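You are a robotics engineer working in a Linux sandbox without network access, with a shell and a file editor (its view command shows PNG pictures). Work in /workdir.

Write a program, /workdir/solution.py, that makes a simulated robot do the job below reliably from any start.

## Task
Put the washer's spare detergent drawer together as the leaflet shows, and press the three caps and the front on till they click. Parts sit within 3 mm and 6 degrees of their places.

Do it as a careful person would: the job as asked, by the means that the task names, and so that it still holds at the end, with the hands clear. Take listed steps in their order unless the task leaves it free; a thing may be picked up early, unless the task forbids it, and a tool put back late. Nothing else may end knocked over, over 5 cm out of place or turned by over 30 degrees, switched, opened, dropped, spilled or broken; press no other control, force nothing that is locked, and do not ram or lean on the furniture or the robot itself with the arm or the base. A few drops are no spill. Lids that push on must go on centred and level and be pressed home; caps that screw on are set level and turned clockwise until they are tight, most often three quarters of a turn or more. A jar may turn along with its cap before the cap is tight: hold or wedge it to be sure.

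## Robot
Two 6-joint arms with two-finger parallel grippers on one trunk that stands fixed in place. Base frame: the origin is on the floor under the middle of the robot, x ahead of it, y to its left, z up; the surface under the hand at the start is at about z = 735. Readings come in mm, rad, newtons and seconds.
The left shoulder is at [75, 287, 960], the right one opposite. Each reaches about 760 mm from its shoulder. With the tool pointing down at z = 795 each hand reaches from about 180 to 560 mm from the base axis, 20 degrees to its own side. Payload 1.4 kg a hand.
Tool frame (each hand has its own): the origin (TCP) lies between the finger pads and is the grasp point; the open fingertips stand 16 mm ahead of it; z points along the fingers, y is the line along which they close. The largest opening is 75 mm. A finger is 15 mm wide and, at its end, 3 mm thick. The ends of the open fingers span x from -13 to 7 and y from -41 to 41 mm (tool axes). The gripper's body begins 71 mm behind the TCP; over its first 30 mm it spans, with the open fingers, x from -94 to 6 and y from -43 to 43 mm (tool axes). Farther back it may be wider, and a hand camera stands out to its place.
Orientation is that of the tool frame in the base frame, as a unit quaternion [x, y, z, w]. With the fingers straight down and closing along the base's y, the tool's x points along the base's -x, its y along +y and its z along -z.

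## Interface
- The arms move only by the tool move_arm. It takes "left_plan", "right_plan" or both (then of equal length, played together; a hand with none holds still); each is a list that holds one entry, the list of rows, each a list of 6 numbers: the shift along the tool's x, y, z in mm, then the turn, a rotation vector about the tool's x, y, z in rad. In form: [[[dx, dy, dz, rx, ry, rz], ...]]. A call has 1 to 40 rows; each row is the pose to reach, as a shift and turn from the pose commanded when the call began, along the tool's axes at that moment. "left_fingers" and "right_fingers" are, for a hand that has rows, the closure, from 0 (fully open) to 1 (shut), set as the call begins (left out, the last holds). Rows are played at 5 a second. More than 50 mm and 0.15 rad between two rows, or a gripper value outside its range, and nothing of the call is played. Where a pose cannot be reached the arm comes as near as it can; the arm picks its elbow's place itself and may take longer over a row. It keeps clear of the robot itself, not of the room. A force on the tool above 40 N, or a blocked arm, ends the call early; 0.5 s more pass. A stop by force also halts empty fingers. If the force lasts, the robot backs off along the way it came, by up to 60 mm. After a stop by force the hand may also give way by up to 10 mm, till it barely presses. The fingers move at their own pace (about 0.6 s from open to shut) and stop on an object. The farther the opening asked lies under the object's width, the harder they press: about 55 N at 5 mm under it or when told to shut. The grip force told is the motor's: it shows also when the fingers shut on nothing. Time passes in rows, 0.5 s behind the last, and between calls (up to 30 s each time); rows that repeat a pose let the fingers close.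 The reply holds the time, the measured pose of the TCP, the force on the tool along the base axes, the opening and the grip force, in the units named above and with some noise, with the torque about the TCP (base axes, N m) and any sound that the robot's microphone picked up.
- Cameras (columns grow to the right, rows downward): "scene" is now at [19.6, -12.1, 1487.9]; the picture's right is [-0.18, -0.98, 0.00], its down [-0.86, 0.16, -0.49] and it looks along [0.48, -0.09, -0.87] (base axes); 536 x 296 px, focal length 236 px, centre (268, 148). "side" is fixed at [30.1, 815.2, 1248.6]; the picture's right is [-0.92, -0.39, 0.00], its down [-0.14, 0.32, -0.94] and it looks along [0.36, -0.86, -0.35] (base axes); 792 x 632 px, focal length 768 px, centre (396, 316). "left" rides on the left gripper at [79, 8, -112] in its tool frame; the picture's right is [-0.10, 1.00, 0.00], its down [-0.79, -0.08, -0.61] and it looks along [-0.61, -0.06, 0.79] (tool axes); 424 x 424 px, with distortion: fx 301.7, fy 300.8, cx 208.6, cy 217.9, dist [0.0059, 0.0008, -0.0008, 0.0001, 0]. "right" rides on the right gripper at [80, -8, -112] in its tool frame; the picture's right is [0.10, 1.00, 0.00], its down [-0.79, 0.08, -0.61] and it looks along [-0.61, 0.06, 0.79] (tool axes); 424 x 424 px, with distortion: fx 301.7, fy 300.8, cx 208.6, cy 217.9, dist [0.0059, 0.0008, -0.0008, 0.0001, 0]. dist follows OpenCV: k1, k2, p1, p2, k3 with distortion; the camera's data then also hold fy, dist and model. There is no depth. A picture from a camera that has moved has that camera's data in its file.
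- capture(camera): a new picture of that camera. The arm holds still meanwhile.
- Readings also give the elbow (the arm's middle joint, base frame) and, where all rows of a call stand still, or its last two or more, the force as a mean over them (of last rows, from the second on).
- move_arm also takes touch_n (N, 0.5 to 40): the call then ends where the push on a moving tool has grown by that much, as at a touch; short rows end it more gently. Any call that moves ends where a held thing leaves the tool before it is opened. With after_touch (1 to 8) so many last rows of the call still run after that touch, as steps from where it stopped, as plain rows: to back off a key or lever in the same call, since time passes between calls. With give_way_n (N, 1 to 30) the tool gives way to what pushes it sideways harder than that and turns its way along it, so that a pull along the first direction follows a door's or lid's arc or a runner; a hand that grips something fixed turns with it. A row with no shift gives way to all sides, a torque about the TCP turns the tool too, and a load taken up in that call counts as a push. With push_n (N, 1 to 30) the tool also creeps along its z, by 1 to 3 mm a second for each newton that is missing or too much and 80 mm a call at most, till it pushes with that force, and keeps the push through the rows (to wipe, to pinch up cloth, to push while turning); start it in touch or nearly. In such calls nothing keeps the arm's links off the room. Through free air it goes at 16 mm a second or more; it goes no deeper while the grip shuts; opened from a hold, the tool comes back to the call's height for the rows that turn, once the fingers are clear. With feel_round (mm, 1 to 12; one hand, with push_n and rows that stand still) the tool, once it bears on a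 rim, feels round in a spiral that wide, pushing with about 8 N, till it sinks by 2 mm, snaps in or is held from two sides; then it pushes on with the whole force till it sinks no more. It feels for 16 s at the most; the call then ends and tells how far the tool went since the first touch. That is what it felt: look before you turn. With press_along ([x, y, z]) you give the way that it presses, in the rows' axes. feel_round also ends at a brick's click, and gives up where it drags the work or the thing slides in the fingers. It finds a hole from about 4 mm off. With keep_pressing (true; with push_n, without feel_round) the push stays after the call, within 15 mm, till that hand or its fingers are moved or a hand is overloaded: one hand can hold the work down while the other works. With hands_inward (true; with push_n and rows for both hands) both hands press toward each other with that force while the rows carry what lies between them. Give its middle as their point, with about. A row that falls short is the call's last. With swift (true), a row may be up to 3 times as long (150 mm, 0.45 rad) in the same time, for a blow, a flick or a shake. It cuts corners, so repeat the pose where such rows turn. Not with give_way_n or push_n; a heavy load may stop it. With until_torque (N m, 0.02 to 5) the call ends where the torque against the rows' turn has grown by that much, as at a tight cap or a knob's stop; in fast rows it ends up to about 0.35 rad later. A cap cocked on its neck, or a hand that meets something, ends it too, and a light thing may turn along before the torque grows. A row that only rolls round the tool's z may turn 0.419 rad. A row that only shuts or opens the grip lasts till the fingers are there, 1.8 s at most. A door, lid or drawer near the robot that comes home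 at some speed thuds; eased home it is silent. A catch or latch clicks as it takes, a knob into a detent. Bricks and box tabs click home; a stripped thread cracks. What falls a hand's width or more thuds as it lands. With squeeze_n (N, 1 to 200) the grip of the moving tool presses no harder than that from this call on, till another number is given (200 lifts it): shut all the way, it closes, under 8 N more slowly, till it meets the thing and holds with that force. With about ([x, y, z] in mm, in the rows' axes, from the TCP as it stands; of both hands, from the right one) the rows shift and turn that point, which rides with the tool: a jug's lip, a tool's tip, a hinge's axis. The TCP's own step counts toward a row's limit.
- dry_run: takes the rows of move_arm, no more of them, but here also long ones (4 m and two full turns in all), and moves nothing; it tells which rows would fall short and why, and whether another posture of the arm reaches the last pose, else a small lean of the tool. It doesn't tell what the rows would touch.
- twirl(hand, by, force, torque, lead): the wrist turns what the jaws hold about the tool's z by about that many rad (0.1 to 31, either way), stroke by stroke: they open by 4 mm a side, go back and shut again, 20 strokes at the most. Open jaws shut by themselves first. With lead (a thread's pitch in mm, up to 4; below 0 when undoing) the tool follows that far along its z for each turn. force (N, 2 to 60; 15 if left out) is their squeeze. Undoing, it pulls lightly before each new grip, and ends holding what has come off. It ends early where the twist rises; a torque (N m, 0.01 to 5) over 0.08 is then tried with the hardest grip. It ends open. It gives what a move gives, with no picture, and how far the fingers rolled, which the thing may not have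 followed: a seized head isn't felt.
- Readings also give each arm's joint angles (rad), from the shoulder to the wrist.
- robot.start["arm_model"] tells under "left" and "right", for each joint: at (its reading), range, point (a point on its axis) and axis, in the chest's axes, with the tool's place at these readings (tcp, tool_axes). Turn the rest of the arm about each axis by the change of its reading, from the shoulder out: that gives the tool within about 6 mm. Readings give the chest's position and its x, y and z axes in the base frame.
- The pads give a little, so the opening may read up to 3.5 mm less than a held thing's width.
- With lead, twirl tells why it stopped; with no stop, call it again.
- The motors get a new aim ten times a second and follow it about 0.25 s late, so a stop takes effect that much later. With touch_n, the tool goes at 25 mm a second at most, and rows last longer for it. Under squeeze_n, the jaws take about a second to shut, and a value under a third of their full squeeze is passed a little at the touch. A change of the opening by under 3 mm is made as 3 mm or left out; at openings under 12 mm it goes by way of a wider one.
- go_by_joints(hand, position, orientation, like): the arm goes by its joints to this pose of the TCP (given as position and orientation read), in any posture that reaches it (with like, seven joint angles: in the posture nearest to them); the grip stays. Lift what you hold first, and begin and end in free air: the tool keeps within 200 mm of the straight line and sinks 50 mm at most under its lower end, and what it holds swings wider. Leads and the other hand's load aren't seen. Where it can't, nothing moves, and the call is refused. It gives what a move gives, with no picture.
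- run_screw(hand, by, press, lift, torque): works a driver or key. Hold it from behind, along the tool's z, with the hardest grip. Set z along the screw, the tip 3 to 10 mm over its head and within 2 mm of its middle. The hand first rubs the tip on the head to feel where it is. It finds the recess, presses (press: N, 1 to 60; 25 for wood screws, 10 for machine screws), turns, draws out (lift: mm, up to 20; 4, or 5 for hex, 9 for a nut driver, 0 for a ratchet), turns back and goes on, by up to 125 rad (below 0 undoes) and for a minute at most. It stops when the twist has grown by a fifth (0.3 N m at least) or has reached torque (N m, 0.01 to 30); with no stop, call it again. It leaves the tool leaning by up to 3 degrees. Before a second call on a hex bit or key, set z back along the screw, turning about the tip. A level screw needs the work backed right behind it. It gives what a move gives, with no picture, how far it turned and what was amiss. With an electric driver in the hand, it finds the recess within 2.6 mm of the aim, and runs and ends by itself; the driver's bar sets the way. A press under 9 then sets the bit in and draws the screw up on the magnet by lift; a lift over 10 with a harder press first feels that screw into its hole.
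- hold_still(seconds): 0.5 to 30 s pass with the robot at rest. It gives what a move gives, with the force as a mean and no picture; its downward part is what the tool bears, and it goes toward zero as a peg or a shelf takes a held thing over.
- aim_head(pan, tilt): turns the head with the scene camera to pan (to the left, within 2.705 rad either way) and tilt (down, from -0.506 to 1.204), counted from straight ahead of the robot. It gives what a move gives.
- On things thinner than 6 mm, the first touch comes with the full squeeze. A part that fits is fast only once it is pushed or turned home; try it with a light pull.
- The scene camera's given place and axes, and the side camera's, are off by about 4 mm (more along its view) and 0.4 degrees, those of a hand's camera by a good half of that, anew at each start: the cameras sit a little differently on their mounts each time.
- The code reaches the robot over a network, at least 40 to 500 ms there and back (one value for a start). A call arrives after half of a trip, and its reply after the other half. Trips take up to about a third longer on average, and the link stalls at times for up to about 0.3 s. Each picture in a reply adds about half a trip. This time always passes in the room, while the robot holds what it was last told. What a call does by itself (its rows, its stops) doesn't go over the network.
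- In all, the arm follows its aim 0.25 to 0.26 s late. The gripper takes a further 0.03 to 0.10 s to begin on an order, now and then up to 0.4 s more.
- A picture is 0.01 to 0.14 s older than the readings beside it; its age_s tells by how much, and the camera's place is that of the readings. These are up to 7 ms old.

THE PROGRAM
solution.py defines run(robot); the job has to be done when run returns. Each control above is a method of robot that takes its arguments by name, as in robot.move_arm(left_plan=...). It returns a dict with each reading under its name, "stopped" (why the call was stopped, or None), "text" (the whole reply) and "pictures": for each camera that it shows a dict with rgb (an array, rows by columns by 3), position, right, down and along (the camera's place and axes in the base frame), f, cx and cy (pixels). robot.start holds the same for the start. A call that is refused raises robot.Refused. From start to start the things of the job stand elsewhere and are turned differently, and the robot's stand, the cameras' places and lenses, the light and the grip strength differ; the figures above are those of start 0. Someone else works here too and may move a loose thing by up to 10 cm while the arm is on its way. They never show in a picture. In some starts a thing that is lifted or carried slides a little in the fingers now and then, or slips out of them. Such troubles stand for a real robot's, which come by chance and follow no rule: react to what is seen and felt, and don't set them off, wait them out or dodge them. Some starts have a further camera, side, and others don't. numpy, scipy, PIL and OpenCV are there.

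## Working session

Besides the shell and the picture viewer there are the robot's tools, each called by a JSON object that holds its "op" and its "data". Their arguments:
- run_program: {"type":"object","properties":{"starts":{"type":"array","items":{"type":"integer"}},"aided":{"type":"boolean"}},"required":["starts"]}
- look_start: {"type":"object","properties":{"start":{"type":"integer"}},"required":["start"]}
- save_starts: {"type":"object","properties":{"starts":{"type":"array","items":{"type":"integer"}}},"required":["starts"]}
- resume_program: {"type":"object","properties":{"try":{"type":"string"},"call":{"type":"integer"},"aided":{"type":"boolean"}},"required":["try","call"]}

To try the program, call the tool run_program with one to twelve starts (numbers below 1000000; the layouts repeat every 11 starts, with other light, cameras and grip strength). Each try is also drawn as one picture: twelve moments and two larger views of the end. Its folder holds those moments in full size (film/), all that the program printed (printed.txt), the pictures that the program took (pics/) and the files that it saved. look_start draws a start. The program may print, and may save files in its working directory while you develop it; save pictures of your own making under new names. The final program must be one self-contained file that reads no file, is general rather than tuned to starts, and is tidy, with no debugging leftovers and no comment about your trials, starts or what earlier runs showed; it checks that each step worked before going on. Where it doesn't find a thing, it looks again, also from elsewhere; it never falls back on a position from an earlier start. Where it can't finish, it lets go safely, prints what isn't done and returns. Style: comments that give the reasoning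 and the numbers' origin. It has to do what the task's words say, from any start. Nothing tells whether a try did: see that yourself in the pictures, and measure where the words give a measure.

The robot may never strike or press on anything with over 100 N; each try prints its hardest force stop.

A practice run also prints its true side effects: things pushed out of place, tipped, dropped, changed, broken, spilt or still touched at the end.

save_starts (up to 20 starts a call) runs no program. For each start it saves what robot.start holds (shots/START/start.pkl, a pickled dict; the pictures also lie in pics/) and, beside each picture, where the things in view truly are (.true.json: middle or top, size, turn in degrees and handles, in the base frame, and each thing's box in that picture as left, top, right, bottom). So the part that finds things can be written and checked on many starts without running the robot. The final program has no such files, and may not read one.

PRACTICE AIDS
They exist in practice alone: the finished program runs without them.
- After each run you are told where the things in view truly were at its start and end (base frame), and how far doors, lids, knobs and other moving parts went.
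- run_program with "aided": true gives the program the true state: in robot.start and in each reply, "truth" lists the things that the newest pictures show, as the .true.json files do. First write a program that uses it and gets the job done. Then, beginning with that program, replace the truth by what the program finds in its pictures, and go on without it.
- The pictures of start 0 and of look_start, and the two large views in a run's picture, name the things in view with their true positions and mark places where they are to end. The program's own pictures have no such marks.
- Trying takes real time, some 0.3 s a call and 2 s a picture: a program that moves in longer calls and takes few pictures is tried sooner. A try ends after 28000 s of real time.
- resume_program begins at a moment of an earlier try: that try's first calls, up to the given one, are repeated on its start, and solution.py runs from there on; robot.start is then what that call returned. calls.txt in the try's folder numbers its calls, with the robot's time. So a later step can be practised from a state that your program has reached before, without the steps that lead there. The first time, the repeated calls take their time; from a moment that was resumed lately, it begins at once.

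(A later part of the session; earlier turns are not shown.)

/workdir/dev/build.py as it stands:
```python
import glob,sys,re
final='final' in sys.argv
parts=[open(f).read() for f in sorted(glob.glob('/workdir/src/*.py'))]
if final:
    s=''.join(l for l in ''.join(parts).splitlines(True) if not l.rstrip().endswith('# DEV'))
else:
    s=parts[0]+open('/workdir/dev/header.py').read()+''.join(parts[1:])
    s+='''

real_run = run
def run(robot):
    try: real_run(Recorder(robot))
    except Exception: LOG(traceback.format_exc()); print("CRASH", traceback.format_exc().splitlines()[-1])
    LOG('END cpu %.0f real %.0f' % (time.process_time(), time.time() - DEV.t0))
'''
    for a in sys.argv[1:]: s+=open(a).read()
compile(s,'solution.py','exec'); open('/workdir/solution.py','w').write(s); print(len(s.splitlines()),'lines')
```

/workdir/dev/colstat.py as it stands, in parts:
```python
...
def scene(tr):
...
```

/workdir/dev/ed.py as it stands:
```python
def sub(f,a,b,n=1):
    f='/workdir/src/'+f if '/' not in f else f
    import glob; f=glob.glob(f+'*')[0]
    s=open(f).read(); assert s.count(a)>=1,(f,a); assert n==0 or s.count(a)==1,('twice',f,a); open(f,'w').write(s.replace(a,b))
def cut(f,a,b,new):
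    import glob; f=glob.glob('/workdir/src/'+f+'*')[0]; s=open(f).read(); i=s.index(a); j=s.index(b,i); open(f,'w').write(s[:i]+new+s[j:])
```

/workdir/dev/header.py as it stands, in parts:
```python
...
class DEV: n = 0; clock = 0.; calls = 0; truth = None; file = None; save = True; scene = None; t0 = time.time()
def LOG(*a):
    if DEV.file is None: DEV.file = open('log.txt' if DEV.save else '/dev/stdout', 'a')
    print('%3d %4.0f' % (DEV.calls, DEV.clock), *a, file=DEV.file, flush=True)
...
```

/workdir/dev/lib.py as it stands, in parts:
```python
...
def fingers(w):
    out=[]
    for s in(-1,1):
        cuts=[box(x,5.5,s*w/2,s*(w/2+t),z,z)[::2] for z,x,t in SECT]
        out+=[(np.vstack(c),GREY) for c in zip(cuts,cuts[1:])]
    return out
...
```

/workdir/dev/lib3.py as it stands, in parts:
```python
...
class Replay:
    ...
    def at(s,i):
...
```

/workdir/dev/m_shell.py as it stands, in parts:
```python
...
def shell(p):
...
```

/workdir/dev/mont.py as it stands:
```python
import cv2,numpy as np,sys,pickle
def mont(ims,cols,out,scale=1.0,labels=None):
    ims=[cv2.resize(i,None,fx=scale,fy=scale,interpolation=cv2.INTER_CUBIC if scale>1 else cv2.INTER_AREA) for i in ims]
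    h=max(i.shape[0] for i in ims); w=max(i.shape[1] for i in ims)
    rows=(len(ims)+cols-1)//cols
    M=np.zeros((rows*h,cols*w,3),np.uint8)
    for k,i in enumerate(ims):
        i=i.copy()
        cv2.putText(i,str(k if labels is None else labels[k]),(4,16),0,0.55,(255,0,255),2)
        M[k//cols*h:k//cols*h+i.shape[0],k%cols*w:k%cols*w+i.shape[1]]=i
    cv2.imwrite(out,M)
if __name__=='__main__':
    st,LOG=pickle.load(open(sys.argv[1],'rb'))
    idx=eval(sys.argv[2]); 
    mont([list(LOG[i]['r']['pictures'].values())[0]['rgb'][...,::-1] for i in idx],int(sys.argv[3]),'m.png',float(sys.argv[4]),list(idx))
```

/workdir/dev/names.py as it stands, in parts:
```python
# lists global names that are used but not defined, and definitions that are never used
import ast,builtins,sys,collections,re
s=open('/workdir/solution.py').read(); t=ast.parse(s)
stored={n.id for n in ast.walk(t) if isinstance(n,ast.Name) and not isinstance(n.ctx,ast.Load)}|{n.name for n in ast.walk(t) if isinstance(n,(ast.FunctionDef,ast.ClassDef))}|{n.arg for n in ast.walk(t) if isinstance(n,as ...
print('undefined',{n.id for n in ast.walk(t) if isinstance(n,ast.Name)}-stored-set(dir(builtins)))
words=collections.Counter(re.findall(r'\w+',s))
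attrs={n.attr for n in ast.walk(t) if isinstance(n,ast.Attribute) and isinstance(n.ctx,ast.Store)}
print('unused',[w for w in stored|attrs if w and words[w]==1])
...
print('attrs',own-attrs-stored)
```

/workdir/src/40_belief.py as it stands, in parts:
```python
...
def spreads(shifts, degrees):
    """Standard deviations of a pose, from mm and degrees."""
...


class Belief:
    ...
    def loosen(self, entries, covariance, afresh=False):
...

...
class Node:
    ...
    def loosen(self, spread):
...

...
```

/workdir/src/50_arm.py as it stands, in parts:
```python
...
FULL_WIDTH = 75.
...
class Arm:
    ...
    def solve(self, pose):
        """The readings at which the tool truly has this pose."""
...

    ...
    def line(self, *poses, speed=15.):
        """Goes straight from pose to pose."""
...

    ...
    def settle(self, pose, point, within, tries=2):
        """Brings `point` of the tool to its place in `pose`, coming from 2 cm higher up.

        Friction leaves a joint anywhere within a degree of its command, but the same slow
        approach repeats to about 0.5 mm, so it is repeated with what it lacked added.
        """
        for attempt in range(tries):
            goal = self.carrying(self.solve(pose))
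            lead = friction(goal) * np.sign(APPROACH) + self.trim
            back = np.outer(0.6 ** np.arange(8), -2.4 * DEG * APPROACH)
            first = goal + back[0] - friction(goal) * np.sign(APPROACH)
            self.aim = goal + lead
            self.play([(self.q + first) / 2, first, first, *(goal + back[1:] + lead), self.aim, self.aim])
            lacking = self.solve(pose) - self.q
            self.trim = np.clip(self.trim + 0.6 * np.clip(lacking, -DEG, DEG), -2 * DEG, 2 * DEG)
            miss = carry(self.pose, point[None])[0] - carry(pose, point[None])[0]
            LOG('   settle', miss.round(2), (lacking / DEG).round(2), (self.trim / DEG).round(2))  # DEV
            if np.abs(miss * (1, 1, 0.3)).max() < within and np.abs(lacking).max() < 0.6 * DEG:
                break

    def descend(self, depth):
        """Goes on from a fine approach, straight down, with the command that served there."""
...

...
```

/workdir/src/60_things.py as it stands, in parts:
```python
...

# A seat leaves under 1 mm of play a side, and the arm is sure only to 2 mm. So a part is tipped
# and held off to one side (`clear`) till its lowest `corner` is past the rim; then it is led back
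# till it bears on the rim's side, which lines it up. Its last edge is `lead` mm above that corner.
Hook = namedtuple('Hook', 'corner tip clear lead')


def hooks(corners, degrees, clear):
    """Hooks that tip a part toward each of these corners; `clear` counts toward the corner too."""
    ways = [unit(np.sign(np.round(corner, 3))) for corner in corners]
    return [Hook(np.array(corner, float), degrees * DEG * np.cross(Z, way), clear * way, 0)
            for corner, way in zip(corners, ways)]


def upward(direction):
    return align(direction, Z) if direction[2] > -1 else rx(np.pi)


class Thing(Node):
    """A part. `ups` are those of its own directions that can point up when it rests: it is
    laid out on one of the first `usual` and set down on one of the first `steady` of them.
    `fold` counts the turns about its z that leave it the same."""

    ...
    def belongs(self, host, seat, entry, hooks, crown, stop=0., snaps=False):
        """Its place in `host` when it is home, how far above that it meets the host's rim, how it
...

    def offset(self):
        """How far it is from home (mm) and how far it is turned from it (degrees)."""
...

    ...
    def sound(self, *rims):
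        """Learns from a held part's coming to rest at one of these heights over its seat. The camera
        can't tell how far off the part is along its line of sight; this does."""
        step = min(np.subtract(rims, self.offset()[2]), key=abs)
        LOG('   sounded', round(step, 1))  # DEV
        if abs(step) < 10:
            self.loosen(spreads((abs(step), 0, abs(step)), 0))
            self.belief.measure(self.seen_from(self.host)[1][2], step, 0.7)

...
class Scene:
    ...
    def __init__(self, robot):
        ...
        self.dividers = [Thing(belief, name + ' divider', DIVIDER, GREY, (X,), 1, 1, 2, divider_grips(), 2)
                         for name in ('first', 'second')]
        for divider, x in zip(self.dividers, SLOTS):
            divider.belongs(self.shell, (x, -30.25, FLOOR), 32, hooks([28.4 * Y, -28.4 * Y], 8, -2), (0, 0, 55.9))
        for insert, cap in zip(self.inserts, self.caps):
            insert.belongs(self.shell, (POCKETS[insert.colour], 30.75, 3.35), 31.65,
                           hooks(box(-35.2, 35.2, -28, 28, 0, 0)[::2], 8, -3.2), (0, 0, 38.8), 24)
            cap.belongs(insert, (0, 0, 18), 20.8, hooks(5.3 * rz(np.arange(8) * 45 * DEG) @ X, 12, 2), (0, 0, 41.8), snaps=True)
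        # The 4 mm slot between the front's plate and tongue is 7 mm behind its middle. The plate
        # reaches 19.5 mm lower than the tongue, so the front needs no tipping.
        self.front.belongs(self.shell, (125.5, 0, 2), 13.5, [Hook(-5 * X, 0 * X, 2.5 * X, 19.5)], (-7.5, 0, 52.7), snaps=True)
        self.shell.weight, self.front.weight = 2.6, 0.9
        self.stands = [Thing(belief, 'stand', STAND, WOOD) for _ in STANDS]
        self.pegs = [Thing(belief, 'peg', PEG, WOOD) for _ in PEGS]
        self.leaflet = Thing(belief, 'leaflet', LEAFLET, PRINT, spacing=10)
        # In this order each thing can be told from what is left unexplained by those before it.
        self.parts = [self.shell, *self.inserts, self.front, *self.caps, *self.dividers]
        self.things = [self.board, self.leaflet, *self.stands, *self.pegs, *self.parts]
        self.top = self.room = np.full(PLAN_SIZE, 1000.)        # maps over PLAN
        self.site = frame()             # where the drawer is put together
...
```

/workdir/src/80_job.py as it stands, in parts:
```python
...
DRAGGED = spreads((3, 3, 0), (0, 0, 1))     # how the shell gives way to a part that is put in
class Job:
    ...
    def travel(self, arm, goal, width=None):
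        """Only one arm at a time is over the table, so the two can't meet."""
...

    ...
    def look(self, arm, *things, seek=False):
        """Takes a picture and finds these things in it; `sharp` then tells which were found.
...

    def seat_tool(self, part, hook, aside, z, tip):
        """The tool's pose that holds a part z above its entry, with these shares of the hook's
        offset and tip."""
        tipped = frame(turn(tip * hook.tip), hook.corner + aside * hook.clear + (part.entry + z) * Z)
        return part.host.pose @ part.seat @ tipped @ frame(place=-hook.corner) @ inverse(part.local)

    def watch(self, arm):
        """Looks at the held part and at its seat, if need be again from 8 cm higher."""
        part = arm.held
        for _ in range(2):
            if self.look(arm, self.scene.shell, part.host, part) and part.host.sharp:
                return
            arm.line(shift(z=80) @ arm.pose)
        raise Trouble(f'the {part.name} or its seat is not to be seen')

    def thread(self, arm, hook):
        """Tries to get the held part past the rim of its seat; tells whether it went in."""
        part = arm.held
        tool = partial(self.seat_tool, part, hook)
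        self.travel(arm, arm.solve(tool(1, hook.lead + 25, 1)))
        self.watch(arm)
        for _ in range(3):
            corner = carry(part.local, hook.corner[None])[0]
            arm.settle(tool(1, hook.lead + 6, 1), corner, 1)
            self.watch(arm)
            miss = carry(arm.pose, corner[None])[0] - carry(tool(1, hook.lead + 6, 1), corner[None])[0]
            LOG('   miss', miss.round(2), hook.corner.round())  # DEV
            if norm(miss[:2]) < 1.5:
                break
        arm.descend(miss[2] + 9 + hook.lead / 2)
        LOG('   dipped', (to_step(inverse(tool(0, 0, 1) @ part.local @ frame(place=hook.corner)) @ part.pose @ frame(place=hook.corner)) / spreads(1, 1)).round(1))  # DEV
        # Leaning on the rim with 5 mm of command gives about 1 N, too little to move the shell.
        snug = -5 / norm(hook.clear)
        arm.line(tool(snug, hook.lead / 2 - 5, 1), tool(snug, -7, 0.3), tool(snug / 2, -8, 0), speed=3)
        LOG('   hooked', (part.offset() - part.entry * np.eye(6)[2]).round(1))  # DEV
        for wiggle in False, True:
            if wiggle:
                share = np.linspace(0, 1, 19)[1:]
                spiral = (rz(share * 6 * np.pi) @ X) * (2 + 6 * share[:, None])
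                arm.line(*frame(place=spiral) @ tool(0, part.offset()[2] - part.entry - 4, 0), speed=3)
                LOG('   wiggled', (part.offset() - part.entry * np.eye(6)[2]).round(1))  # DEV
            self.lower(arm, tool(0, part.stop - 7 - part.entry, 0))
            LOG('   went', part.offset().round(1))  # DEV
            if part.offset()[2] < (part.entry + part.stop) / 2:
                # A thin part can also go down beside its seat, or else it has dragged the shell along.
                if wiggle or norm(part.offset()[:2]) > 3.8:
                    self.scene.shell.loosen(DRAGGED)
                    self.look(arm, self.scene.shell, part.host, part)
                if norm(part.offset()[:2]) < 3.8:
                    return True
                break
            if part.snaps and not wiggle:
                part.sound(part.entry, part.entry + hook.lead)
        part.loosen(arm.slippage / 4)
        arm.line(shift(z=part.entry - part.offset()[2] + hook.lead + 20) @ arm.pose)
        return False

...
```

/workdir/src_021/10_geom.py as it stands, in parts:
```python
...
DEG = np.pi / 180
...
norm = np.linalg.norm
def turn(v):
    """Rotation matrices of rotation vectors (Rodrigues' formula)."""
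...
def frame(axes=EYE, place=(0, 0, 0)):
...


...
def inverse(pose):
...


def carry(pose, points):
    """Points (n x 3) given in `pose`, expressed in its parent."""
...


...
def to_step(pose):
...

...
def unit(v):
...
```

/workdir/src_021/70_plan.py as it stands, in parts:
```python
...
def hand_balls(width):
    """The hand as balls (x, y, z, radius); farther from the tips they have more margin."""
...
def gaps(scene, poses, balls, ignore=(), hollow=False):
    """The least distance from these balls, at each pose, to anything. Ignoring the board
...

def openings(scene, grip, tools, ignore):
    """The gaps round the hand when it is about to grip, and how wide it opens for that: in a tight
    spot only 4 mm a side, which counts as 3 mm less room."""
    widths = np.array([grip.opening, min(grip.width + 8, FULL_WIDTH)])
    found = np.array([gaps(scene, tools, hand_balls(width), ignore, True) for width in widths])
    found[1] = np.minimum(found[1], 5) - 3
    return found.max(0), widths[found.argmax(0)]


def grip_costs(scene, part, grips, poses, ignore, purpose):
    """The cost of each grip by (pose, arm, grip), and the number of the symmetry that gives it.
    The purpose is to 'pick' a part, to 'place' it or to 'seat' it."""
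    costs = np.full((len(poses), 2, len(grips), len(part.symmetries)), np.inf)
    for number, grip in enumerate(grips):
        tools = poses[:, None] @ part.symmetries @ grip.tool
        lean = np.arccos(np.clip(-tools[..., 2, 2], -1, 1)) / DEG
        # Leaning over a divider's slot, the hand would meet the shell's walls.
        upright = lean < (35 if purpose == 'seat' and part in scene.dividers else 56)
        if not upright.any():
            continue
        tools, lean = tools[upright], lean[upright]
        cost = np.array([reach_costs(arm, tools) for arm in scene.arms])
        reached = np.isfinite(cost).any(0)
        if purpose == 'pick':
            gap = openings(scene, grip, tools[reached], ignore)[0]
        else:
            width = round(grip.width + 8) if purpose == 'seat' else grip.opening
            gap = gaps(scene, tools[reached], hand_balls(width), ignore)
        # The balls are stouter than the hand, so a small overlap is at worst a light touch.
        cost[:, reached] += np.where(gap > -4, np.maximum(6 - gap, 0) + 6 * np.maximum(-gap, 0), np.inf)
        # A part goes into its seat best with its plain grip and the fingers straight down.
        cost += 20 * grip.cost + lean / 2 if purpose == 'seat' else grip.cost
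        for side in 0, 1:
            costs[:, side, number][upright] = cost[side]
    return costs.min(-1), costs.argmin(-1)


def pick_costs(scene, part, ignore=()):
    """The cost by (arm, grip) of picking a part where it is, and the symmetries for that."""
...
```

View /workdir/m.png

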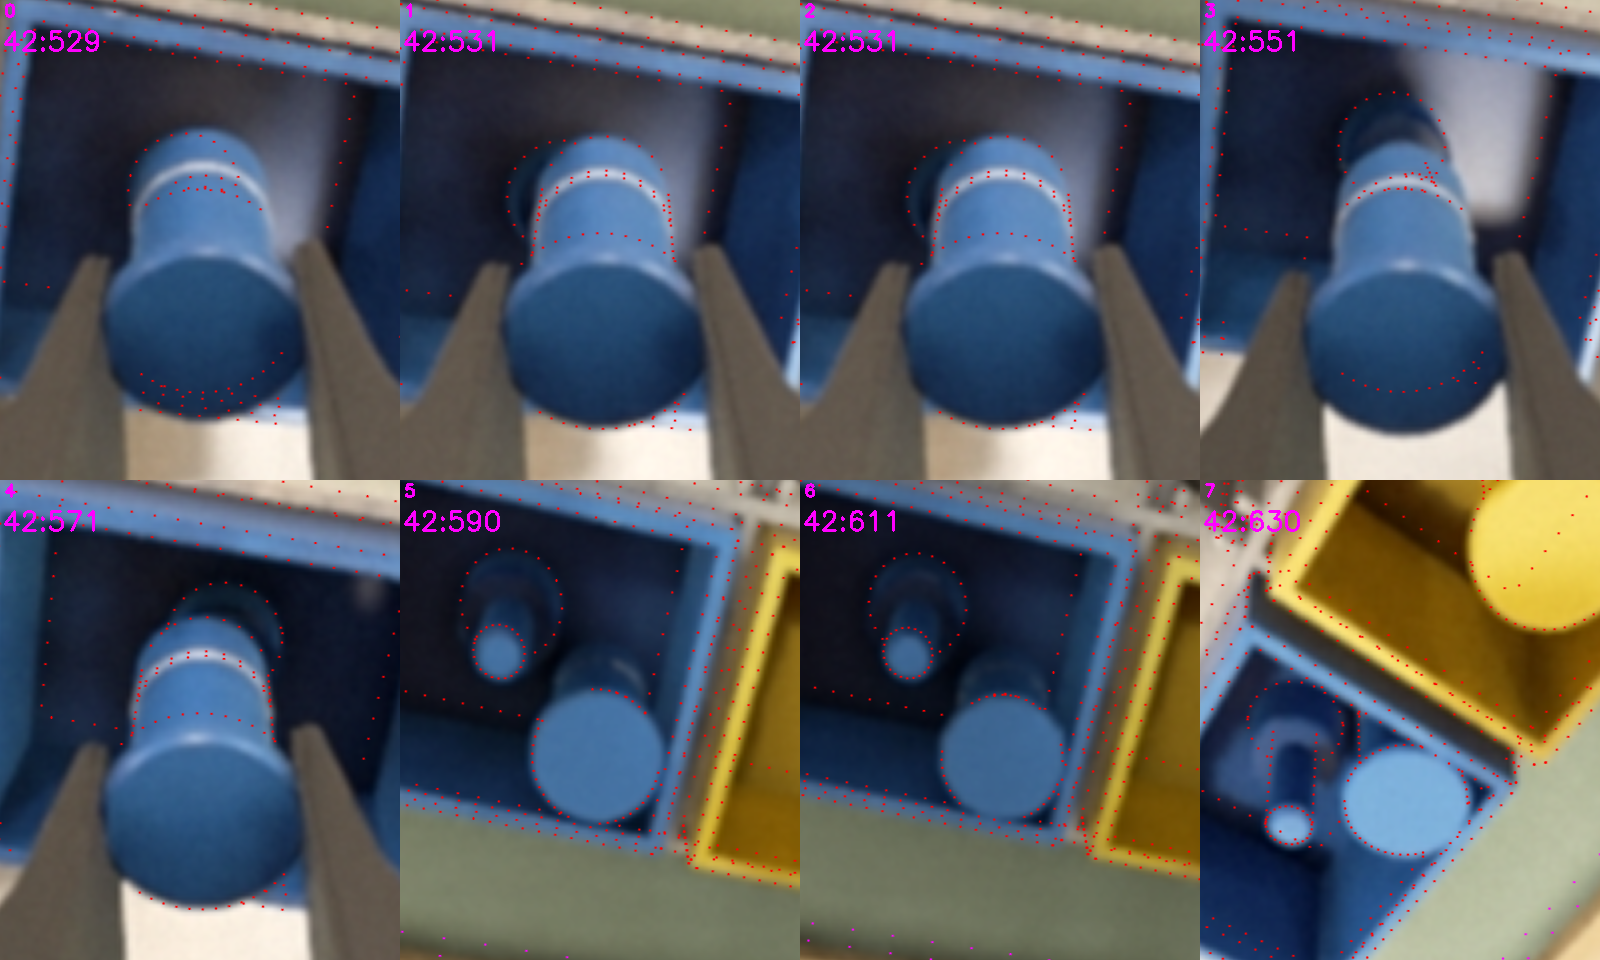

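```bash
cd /workdir && ls runs | sed 's/_start.*//' | sort | uniq -c | tr '\n' ' '; echo; grep -H "slipped out\|halted" runs/0{1[0-9],2[0-9]}_*/log.txt | cut -c1-150 | head -70
```

```text
      1 002       1 003       1 004       1 005       3 006       1 007      12 008       2 009       2 010      11 011       4 012       4 013      11 015       8 016       6 020      11 021      11 022 
runs/011_start10/log.txt: 54  132 TROUBLE the right arm halted: stopped in row 6 (right hand): the held thing left the tool; the commanded pose is now
runs/011_start3/log.txt:262  598 TROUBLE the right arm halted: stopped in row 8 (right hand): the force on the tool passed its limit at 40 N (the read
runs/011_start4/log.txt: 70  162 TROUBLE the right arm halted: out of reach
runs/011_start4/log.txt: 75  168 TROUBLE the right arm halted: out of reach
runs/011_start5/log.txt:117  312 TROUBLE the right arm halted: out of reach
runs/011_start5/log.txt:122  320 TROUBLE the right arm halted: out of reach
runs/011_start6/log.txt:129  290 TROUBLE the right arm halted: stopped in row 8 (right hand): the held thing left the tool; the commanded pose is now 
runs/011_start7/log.txt: 79  189 TROUBLE the right arm halted: out of reach
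runs/011_start7/log.txt: 84  195 TROUBLE the right arm halted: out of reach
runs/011_start7/log.txt:152  348 TROUBLE the right arm halted: out of reach
runs/011_start7/log.txt:157  355 TROUBLE the right arm halted: out of reach
runs/011_start8/log.txt: 65  157 TROUBLE the right arm halted: out of reach
runs/011_start8/log.txt: 93  218 TROUBLE the right arm halted: out of reach
runs/011_start8/log.txt: 98  224 TROUBLE the right arm halted: out of reach
runs/011_start9/log.txt: 73  176 TROUBLE the right arm halted: out of reach
runs/012_start3/log.txt:235  501 TROUBLE the left arm halted: out of reach
runs/012_start4/log.txt:695 1380 TROUBLE the left arm halted: stopped in row 23 (left hand): the held thing left the tool; the commanded pose is now t
runs/015_start11/log.txt: 94  225 TROUBLE the right arm halted: forced drop
runs/015_start11/log.txt:139  378 TROUBLE the left arm halted: forced drop
runs/015_start11/log.txt:161  437 TROUBLE the left arm halted: forced drop
runs/015_start12/log.txt: 52  134 TROUBLE the right arm halted: forced drop
runs/015_start12/log.txt:139  379 TROUBLE the right arm halted: forced drop
runs/015_start12/log.txt:177  468 TROUBLE the right arm halted: forced drop
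runs/015_start12/log.txt:269  673 TROUBLE the left arm halted: forced drop
runs/015_start12/log.txt:359  873 TROUBLE the right arm halted: forced drop
runs/015_start13/log.txt: 33   93 TROUBLE the left arm halted: forced drop
runs/015_start14/log.txt: 89  209 TROUBLE the right arm halted: forced drop
runs/015_start14/log.txt:127  319 TROUBLE the left arm halted: forced drop
runs/015_start14/log.txt:149  376 TROUBLE the left arm halted: forced drop
runs/015_start14/log.txt:175  434 TROUBLE the left arm halted: forced drop
runs/015_start14/log.txt:436  937 TROUBLE the right arm halted: forced drop
runs/015_start15/log.txt: 25   71 TROUBLE the left arm halted: stopped in row 7 (left hand): the held thing left the tool; the commanded pose is now t
runs/015_start15/log.txt: 71  182 TROUBLE the right arm halted: forced drop
runs/015_start15/log.txt:105  288 TROUBLE the right arm halted: forced drop
runs/015_start15/log.txt:289  966 TROUBLE the left arm halted: forced drop
runs/015_start15/log.txt:318 1079 TROUBLE the left arm halted: forced drop
runs/015_start15/log.txt:701 1912 TROUBLE the right arm halted: forced drop
runs/015_start15/log.txt:791 2119 TROUBLE the right arm halted: forced drop
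runs/015_start16/log.txt: 53  146 TROUBLE the right arm halted: forced drop
runs/015_start16/log.txt:166  418 TROUBLE the left arm halted: forced drop
runs/015_start16/log.txt:186  470 TROUBLE the left arm halted: forced drop
runs/015_start16/log.txt:439 1087 TROUBLE the left arm halted: forced drop
runs/015_start16/log.txt:530 1328 TROUBLE the left arm halted: forced drop
runs/015_start17/log.txt: 29   78 TROUBLE the right arm halted: forced drop
runs/015_start17/log.txt:112  277 TROUBLE the right arm halted: forced drop
runs/015_start17/log.txt:203  474 TROUBLE the left arm halted: forced drop
runs/015_start17/log.txt:229  530 TROUBLE the left arm halted: forced drop
runs/015_start17/log.txt:232  540 TROUBLE the left arm halted: stopped in row 28 (left hand): the held thing left the tool; the commanded pose is now 
runs/015_start17/log.txt:332  752 TROUBLE the left arm halted: out of reach
runs/015_start17/log.txt:366  827 TROUBLE the left arm halted: out of reach
runs/015_start17/log.txt:395  895 TROUBLE the left arm halted: forced drop
runs/015_start17/log.txt:417  951 TROUBLE the right arm halted: forced drop
runs/015_start17/log.txt:511 1166 TROUBLE the right arm halted: stopped in row 6 (right hand): the held thing left the tool; the commanded pose is now
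runs/015_start17/log.txt:602 1377 TROUBLE the right arm halted: forced drop
runs/015_start18/log.txt: 54  132 TROUBLE the right arm halted: forced drop
runs/015_start18/log.txt: 76  185 TROUBLE the right arm halted: forced drop
runs/015_start18/log.txt:368 1301 TROUBLE the left arm halted: forced drop
runs/015_start18/log.txt:392 1356 TROUBLE the left arm halted: forced drop
runs/015_start18/log.txt:414 1401 TROUBLE the left arm halted: forced drop
runs/015_start18/log.txt:667 1908 TROUBLE the left arm halted: forced drop
runs/015_start18/log.txt:694 1975 TROUBLE the right arm halted: forced drop
runs/015_start18/log.txt:829 2297 TROUBLE the right arm halted: stopped in row 16 (right hand): the held thing left the tool; the commanded pose is no
runs/015_start19/log.txt: 80  189 TROUBLE the right arm halted: forced drop
runs/015_start19/log.txt:121  324 TROUBLE the right arm halted: forced drop
runs/015_start19/log.txt:195  609 TROUBLE the right arm halted: forced drop
runs/015_start19/log.txt:380 1306 TROUBLE the left arm halted: forced drop
runs/015_start19/log.txt:405 1355 TROUBLE the left arm halted: forced drop
runs/015_start19/log.txt:605 1742 TROUBLE the right arm halted: forced drop
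runs/015_start19/log.txt:631 1800 TROUBLE the left arm halted: forced drop
runs/015_start20/log.txt: 53  141 TROUBLE the right arm halted: forced drop
```

```bash
cd /workdir && grep -H "slipped out\|halted" runs/0{2[0-9],08}_*/log.txt | grep -v "forced drop" | cut -c1-130 | head -40; for d in runs/021_* runs/022_*; do echo $d $(grep -c "ASTRAY" $d/log.txt) $(grep -c "gripped" $d/log.txt); done | tr '\n' ';'
```

```text
runs/020_start26/log.txt:117  335 TROUBLE the left arm halted: stopped in row 7 (left hand): the held thing left the tool; the com
runs/021_start32/log.txt:446 1023 TROUBLE the right arm halted: stopped in row 5 (right hand): the held thing left the tool; the c
runs/021_start37/log.txt:681 1746 TROUBLE the left arm halted: stopped in row 3 (left hand): the held thing left the tool; the com
runs/021_start38/log.txt:516 1237 TROUBLE the left arm halted: stopped in row 31 (left hand): the held thing left the tool; the co
runs/022_start42/log.txt:701 1912 TROUBLE the left arm halted: out of reach
runs/021_start31 9 15;runs/021_start32 7 16;runs/021_start33 2 14;runs/021_start34 12 17;runs/021_start35 8 18;runs/021_start36 0 14;runs/021_start37 6 27;runs/021_start38 6 16;runs/021_start39 6 15;runs/021_start40 8 17;runs/021_start41 8 15;runs/022_start31 8 14;runs/022_start34 14 17;runs/022_start35 9 17;runs/022_start37 8 17;runs/022_start41 13 15;runs/022_start42 18 22;runs/022_start43 6 15;runs/022_start44 7 36;runs/022_start45 7 16;runs/022_start46 11 17;runs/022_start47 10 17;grep: runs/008_*/log.txt: No such file or directory
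```

```bash
cd /workdir && cat > /tmp/ed2.py <<'EOF'
import sys; sys.path.insert(0,'dev')
from ed import *
cut('60','# A seat leaves under 1 mm','def upward(direction)','''# A seat leaves under 1 mm of play a side, and the arm is sure only to 2 mm. So a part is tipped
# and held off to one side (`clear`) till its lowest `corner` is past the rim; then it is led to the
# other side (`snug`), where the rim lines it up. Its last edge is `lead` mm above that corner.
Hook = namedtuple('Hook', 'corner tip clear snug lead')


def hooks(corners, degrees, clear):
    """Hooks that tip a part toward each of these corners; `clear` counts toward the corner too.
    Leaning on the rim with 5 mm of command gives about 1 N, too little to move the shell."""
    ways = [unit(np.sign(np.round(corner, 3))) for corner in corners]
    return [Hook(np.array(corner, float), degrees * DEG * np.cross(Z, way), clear * way, -5 * np.sign(clear) * way, 0)
            for corner, way in zip(corners, ways)]


# The front's cheeks pass the shell by only 1.7 mm, so one of them goes down first, along with the
# plate. The tongue, 19.5 mm higher, comes last; by then the plate bears on the end wall.
FRONT_HOOKS = [Hook(-5 * X + 64.2 * way, 6 * DEG * np.cross(Z, way), 3 * X + 4.5 * way, -5 * X - 4.5 * way, 19.5)
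               for way in (Y, -Y)]


''')
cut('60',"        # The 4 mm slot between","        self.shell.weight",'''        # The 4 mm slot between the front's plate and tongue is 7 mm behind its middle.
        self.front.belongs(self.shell, (125.5, 0, 2), 13.5, FRONT_HOOKS, (-7.5, 0, 52.7), snaps=True)
''')
sub('60',"if abs(step) < 10:","if abs(step) < 6:")
cut('80',"    def seat_tool(","    def watch(",'''    def seat_tool(self, part, hook, aside, z, tip):
        """The tool's pose that holds a part z above its entry and off by `aside`, with this share
        of the hook's tip."""
        tipped = frame(turn(tip * hook.tip), hook.corner + aside + (part.entry + z) * Z)
        return part.host.pose @ part.seat @ tipped @ frame(place=-hook.corner) @ inverse(part.local)

''')
cut('80',"        self.travel(arm, arm.solve(tool(1, hook.lead + 25, 1)))","        LOG('   hooked'",'''        self.travel(arm, arm.solve(tool(hook.clear, hook.lead + 25, 1)))
        self.watch(arm)
        for _ in range(3):
            corner = carry(part.local, hook.corner[None])[0]
            arm.settle(tool(hook.clear, hook.lead + 6, 1), corner, 1)
            self.watch(arm)
            miss = carry(arm.pose, corner[None])[0] - carry(tool(hook.clear, hook.lead + 6, 1), corner[None])[0]
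            LOG('   miss', miss.round(2), hook.corner.round())  # DEV
            if norm(miss[:2]) < 1.5:
                break
        # The corner goes 3 mm under the rim; that of the long front can go 4 mm deeper, to be sure.
        dipped = 0.8 * hook.lead - 3
        arm.descend(miss[2] + hook.lead + 6 - dipped)
        LOG('   dipped', (to_step(inverse(tool(0, 0, 1) @ part.local @ frame(place=hook.corner)) @ part.pose @ frame(place=hook.corner)) / spreads(1, 1)).round(1))  # DEV
        arm.line(tool(hook.snug, dipped - 2, 1), tool(hook.snug, dipped - 4, 0.3), tool(hook.snug / 2, -8, 0), speed=3)
''')
cut('80',"                # A thin part can also go down","                if norm(part.offset()[:2]) < 3.8:",'''                # A thin part can also go down beside its seat, or drag the shell along, or slide in the fingers.
                self.scene.shell.loosen(DRAGGED)
                self.look(arm, self.scene.shell, part.host, part)
''')
sub('80',"if norm(part.offset()[:2]) < 3.8:","if norm(part.offset()[:2]) < 3.8 and part.offset()[2] < part.entry - 2:")
cut('70',"def openings(","def grip_costs(",'''def openings(scene, grip, tools, ignore):
    """The gaps round the hand when it is about to grip, and how wide it opens for that: in a tight
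    spot only 4 mm a side, which counts as 3 mm less room."""
    widths = np.array([grip.opening, min(grip.width + 8, FULL_WIDTH)])
    found = np.array([gaps(scene, tools, hand_balls(width), ignore, True) for width in widths])
    found[1] = np.minimum(found[1], 5) - 3
    for gap, width in zip(found, widths):
        # A wall between a fingertip and the part would be pinched along with it.
        swept = np.array([(0, side * y, 13, 0) for side in (-1, 1) for y in np.arange(grip.width / 2 + 1, width / 2 + 1, 1.5)])
        free = gap > -4
        gap[free] = np.where(gaps(scene, tools[free], swept, ignore, True) > 0, gap[free], -np.inf)
    return found.max(0), widths[found.argmax(0)]


''')
EOF
python3 /tmp/ed2.py; python3 dev/build.py && python3 dev/names.py; cat dev/t_plan.py | head -30
```

```text
2355 lines
undefined set()
unused ['attempt', 'os', 'nodes', 'P', '__getattr__']
attrs {'snug'}
from lib2 import *
def seat(sc,p):
    if p in sc.dividers: return sc.shell, shift(SLOTS[sc.dividers.index(p)],-30.25,3)
    if p in sc.inserts: return sc.shell, shift(POCKETS[p.colour],30.75,3.35)
    if p in sc.caps: return sc.inserts[sc.caps.index(p)], shift(0,0,8)
    return sc.shell, p.seat
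def do(sc,p,goals,prices=0.,host=None):
    out=[]
    for k in range(5):
        t0=time.time(); h=plan(sc,p,goals,prices,host)
        T0=p.pose@h.symmetry@h.grip.tool; T1=h.end@h.grip.tool
        ln=lambda T:np.degrees(np.arccos(np.clip(-T[2,2],-1,1)))
        out.append('%s c%.0f w%.0f l%.0f>%.0f%s %.1fs'%(h.arm.side[0],h.cost,h.grip.width,ln(T0),ln(T1),'' if h.last else ' @%d,%d'%tuple(h.end[:2,3]),time.time()-t0))
        if not np.isfinite(h.cost): out.append('FAIL!!!!'); p.put(None,goals[0],spreads(1,1)); break
        p.put(None,h.end,spreads(1,1))
        if h.last: break
    print('   ',p.name,' ; '.join(out),flush=True)
for s in STARTS[int(sys.argv[1]):11:2]:
    r=Fake(s); sc=Scene(r); sc.survey(sc.overview())
    print('leaflet',sc.leaflet.pose[:3,3],sc.leaflet.pose[:3,2],[p.name for p in sc.parts if not p.known])
    t0=time.time(); poses,prices,bl=shell_sites(sc)
    yaw=lambda T:np.degrees(np.arctan2(T[1,0],T[0,0]))
    print(s,'shell',sc.shell.pose[:2,3].round(),round(yaw(sc.shell.pose)),'sites',len(poses),poses[0][:3,3],round(yaw(poses[0])),prices[0].round(1),[b.name for b in bl[0]],'%.1fs'%(time.time()-t0))
    sc.site=poses[0]
    for b in bl[0]: do(sc,b,spare_places(sc,b,b.rests[:1]))
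    poses,prices,bl=shell_sites(sc); ok=[i for i,b in enumerate(bl) if not b][:60]
    do(sc,sc.shell,poses[ok],prices[ok]-prices[ok].min()); sc.site=sc.shell.pose; print('      ->',sc.shell.pose[:3,3],round(yaw(sc.shell.pose)))
    for step in sc.dividers,sc.inserts,sc.caps,[sc.front]:
        for p in step:
            do(sc,p,(p.host.pose@p.seat)[None],0.,p.host)
```

```bash
cd /workdir && export OMP_NUM_THREADS=1; sed -i 's/for attempt in range(tries):/for _ in range(tries):/' src/50_arm.py; python3 dev/build.py && time python3 dev/smoke.py 30 | tail -5; grep -c "" /tmp/smoke/log.txt; grep -E "CRASH|TROUBLE" /tmp/smoke/log.txt | head; rm -rf src_022b; cp -r src src_023; cat dev/smoke.py | head -60
```

```text
2355 lines
140
# control-flow smoke test: a kinematic robot whose cameras replay recorded pictures
import sys,os; sys.path.insert(0,'/workdir/dev')
from rec import records
os.makedirs('/tmp/smoke',exist_ok=True); os.chdir('/tmp/smoke'); os.system('rm -f *')
R=records('13:0',True); g={}; exec(compile(open('/workdir/solution.py').read(),'solution.py','exec'),g); globals().update(g)
class Robot:
    class Refused(Exception): pass
    def __init__(s):
        s.start=R[0][2]; s.r={k:v for k,v in s.start.items() if k!='pictures'}; s.r.update(stopped=None,text=''); s.arms={a.side:a for a in Scene(s).arms}; s.n=0
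        s.pics={c:[r['pictures'][c] for n,a,r in R if n=='capture' and a['camera']==c] for c in('left','right','scene')}
    def move_arm(s,**k):
        side='left' if 'left_plan' in k else 'right'; a=s.arms[side]; a.command=T=a.command@to_pose(k[side+'_plan'][0][-1])
        s.r=dict(s.r); s.r[side+'_position']=T[:3,3]; s.r[side+'_orientation']=Rotation.from_matrix(T[:3,:3]).as_quat()
        s.r[side+'_joint angles']=np.insert(a.backward(T)*a.signs+(0,0,0,0,np.pi/2,0),2,0); s.r['clock']+=1
        if side+'_fingers' in k: s.r[side+'_width']=75*(1-k[side+'_fingers'])
        return s.r
    def go_by_joints(s,**k): return s.r
    def aim_head(s,**k): return s.r
    def capture(s,camera):
        s.n+=1
        if s.n>int(sys.argv[1]): raise SystemExit
        p=s.pics[camera]; return dict(pictures={camera:p.pop(0) if len(p)>1 and camera!='scene' else p[0]})
g['run'](Robot())
real	4m20.383s
user	4m19.921s
sys	0m0.392s
```

```bash
cd /workdir; ls -d src*; diff -r src src_023 && echo same; python3 dev/build.py && python3 dev/names.py; grep -E "hop|gripped|went|TROUBLE|BLOCKED|CRASH" /tmp/smoke/log.txt | cut -c1-140 | head; tail -3 /tmp/smoke/log.txt | cut -c1-140; sed -n '/def thread/,/def fit_in/p' src/80_job.py
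```

```text
src
src_011
src_013
src_015
src_021
src_023
same
2355 lines
undefined set()
unused ['P', 'nodes', '__getattr__', 'os']
attrs {'snug'}
 22   11 BLOCKED the shell can't be gripped
 39   19 BLOCKED the shell can't be gripped
 62   31   hop shell right 2.2 3 22 lean 16 last True [280. -20. 735.]
 74   37       follow green cap 0.76 jump 58.1 0.3
 74   37       follow yellow cap 0.43 jump 68.9 0.0
 74   37       follow blue cap 0.78 jump 60.8 0.1
    def thread(self, arm, hook):
        """Tries to get the held part past the rim of its seat; tells whether it went in."""
        part = arm.held
        tool = partial(self.seat_tool, part, hook)
        self.travel(arm, arm.solve(tool(hook.clear, hook.lead + 25, 1)))
        self.watch(arm)
        for _ in range(3):
            corner = carry(part.local, hook.corner[None])[0]
            arm.settle(tool(hook.clear, hook.lead + 6, 1), corner, 1)
            self.watch(arm)
            miss = carry(arm.pose, corner[None])[0] - carry(tool(hook.clear, hook.lead + 6, 1), corner[None])[0]
            LOG('   miss', miss.round(2), hook.corner.round())  # DEV
            if norm(miss[:2]) < 1.5:
                break
        # The corner goes 3 mm under the rim; that of the long front can go 4 mm deeper, to be sure.
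        dipped = 0.8 * hook.lead - 3
        arm.descend(miss[2] + hook.lead + 6 - dipped)
        LOG('   dipped', (to_step(inverse(tool(0, 0, 1) @ part.local @ frame(place=hook.corner)) @ part.pose @ frame(place=hook.corner)) / spreads(1, 1)).round(1))  # DEV
        arm.line(tool(hook.snug, dipped - 2, 1), tool(hook.snug, dipped - 4, 0.3), tool(hook.snug / 2, -8, 0), speed=3)
        LOG('   hooked', (part.offset() - part.entry * np.eye(6)[2]).round(1))  # DEV
        for wiggle in False, True:
            if wiggle:
                share = np.linspace(0, 1, 19)[1:]
                spiral = (rz(share * 6 * np.pi) @ X) * (2 + 6 * share[:, None])
                arm.line(*frame(place=spiral) @ tool(0, part.offset()[2] - part.entry - 4, 0), speed=3)
                LOG('   wiggled', (part.offset() - part.entry * np.eye(6)[2]).round(1))  # DEV
            self.lower(arm, tool(0, part.stop - 7 - part.entry, 0))
            LOG('   went', part.offset().round(1))  # DEV
            if part.offset()[2] < (part.entry + part.stop) / 2:
                # A thin part can also go down beside its seat, or drag the shell along, or slide in the fingers.
                self.scene.shell.loosen(DRAGGED)
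                self.look(arm, self.scene.shell, part.host, part)
                if norm(part.offset()[:2]) < 3.8 and part.offset()[2] < part.entry - 2:
                    return True
                break
            if part.snaps and not wiggle:
                part.sound(part.entry, part.entry + hook.lead)
        part.loosen(arm.slippage / 4)
        arm.line(shift(z=part.entry - part.offset()[2] + hook.lead + 20) @ arm.pose)
        return False

    def fit_in(self, hop):
```

```bash
cd /workdir && export OMP_NUM_THREADS=1; cat > /tmp/t_sweep.py <<'EOF'
import sys; sys.path.insert(0,'/workdir/dev')
import lib3
from lib3 import *
new=lib3.openings
def old(scene, grip, tools, ignore):
    widths = np.array([grip.opening, min(grip.width + 8, FULL_WIDTH)])
    found = np.array([gaps(scene, tools, hand_balls(width), ignore, True) for width in widths])
    found[1] = np.minimum(found[1], 5) - 3
    return found.max(0), widths[found.argmax(0)]
for spec,idx in (('22:31',[22,60,200]),('22:43',[22,60]),('22:45',[22]),('22:44',[641]),('22:42',[590])):
    rp=Replay(spec)
    for i in idx:
        i=min(rp.snaps,key=lambda k:abs(k-i)); arm,things=rp.at(i); sc=rp.scene
        if i>500: rp.job.look(arm,*things,seek=rp.seek)
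        out=[]
        for p in sc.parts:
            if p.done and p is not sc.shell or not p.known or p.parent in sc.arms: continue
            r=[]
            for f in old,new:
                lib3.openings=f; c=pick_costs(sc,p)[0]; r.append('%.0f/%d'%(c.min(),np.isfinite(c).sum()))
            out.append(p.name[:8]+' '+r[0]+('' if r[0]==r[1] else ' -> '+r[1]))
        print(spec,i,' | '.join(out),flush=True)
EOF
python3 /tmp/t_sweep.py 2>&1 | grep -v "in hand" | cut -c1-260
```

```text
22:31 20 shell 1/9 | green in 0/55 | yellow i 0/36 | blue ins 0/35 | front 1/4 | green ca 5/12 | yellow c 0/18 | blue cap 5/14 | first di 0/19 | second d 0/20
22:31 59 shell 0/19 | green in 0/49 | yellow i 0/36 | blue ins 0/30 | front 2/6 | green ca 6/12 | yellow c 0/18 | blue cap 5/14 | second d 0/20
22:31 192 shell 3/10 -> 3/5 | green in 0/52 | blue ins 0/26 | front 1/7 | green ca 6/16 | yellow c 0/18 | blue cap 6/14
22:43 20 shell 2/7 | green in 0/33 | yellow i 0/26 | blue ins 4/6 | front 1/7 | green ca 4/33 | yellow c 0/14 | blue cap 5/10 | first di 0/19 | second d 0/20
22:43 60 shell 0/19 | green in 0/33 | yellow i 0/24 | blue ins 4/6 | front 1/7 | green ca 4/33 | yellow c 0/14 | blue cap 5/10 | second d 0/20
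22:45 20 shell 0/20 | green in 0/40 | yellow i 1/12 | blue ins inf/0 | front 1/6 | green ca 10/3 | yellow c 0/14 | blue cap 6/31 -> 6/21 | first di 0/17 | second d 0/16
22:44 641 shell 3/5 | front 8/2 -> inf/0
22:42 590 shell 3/7 -> 3/6 | front 1/7 | blue cap 5/16 -> 5/14
```

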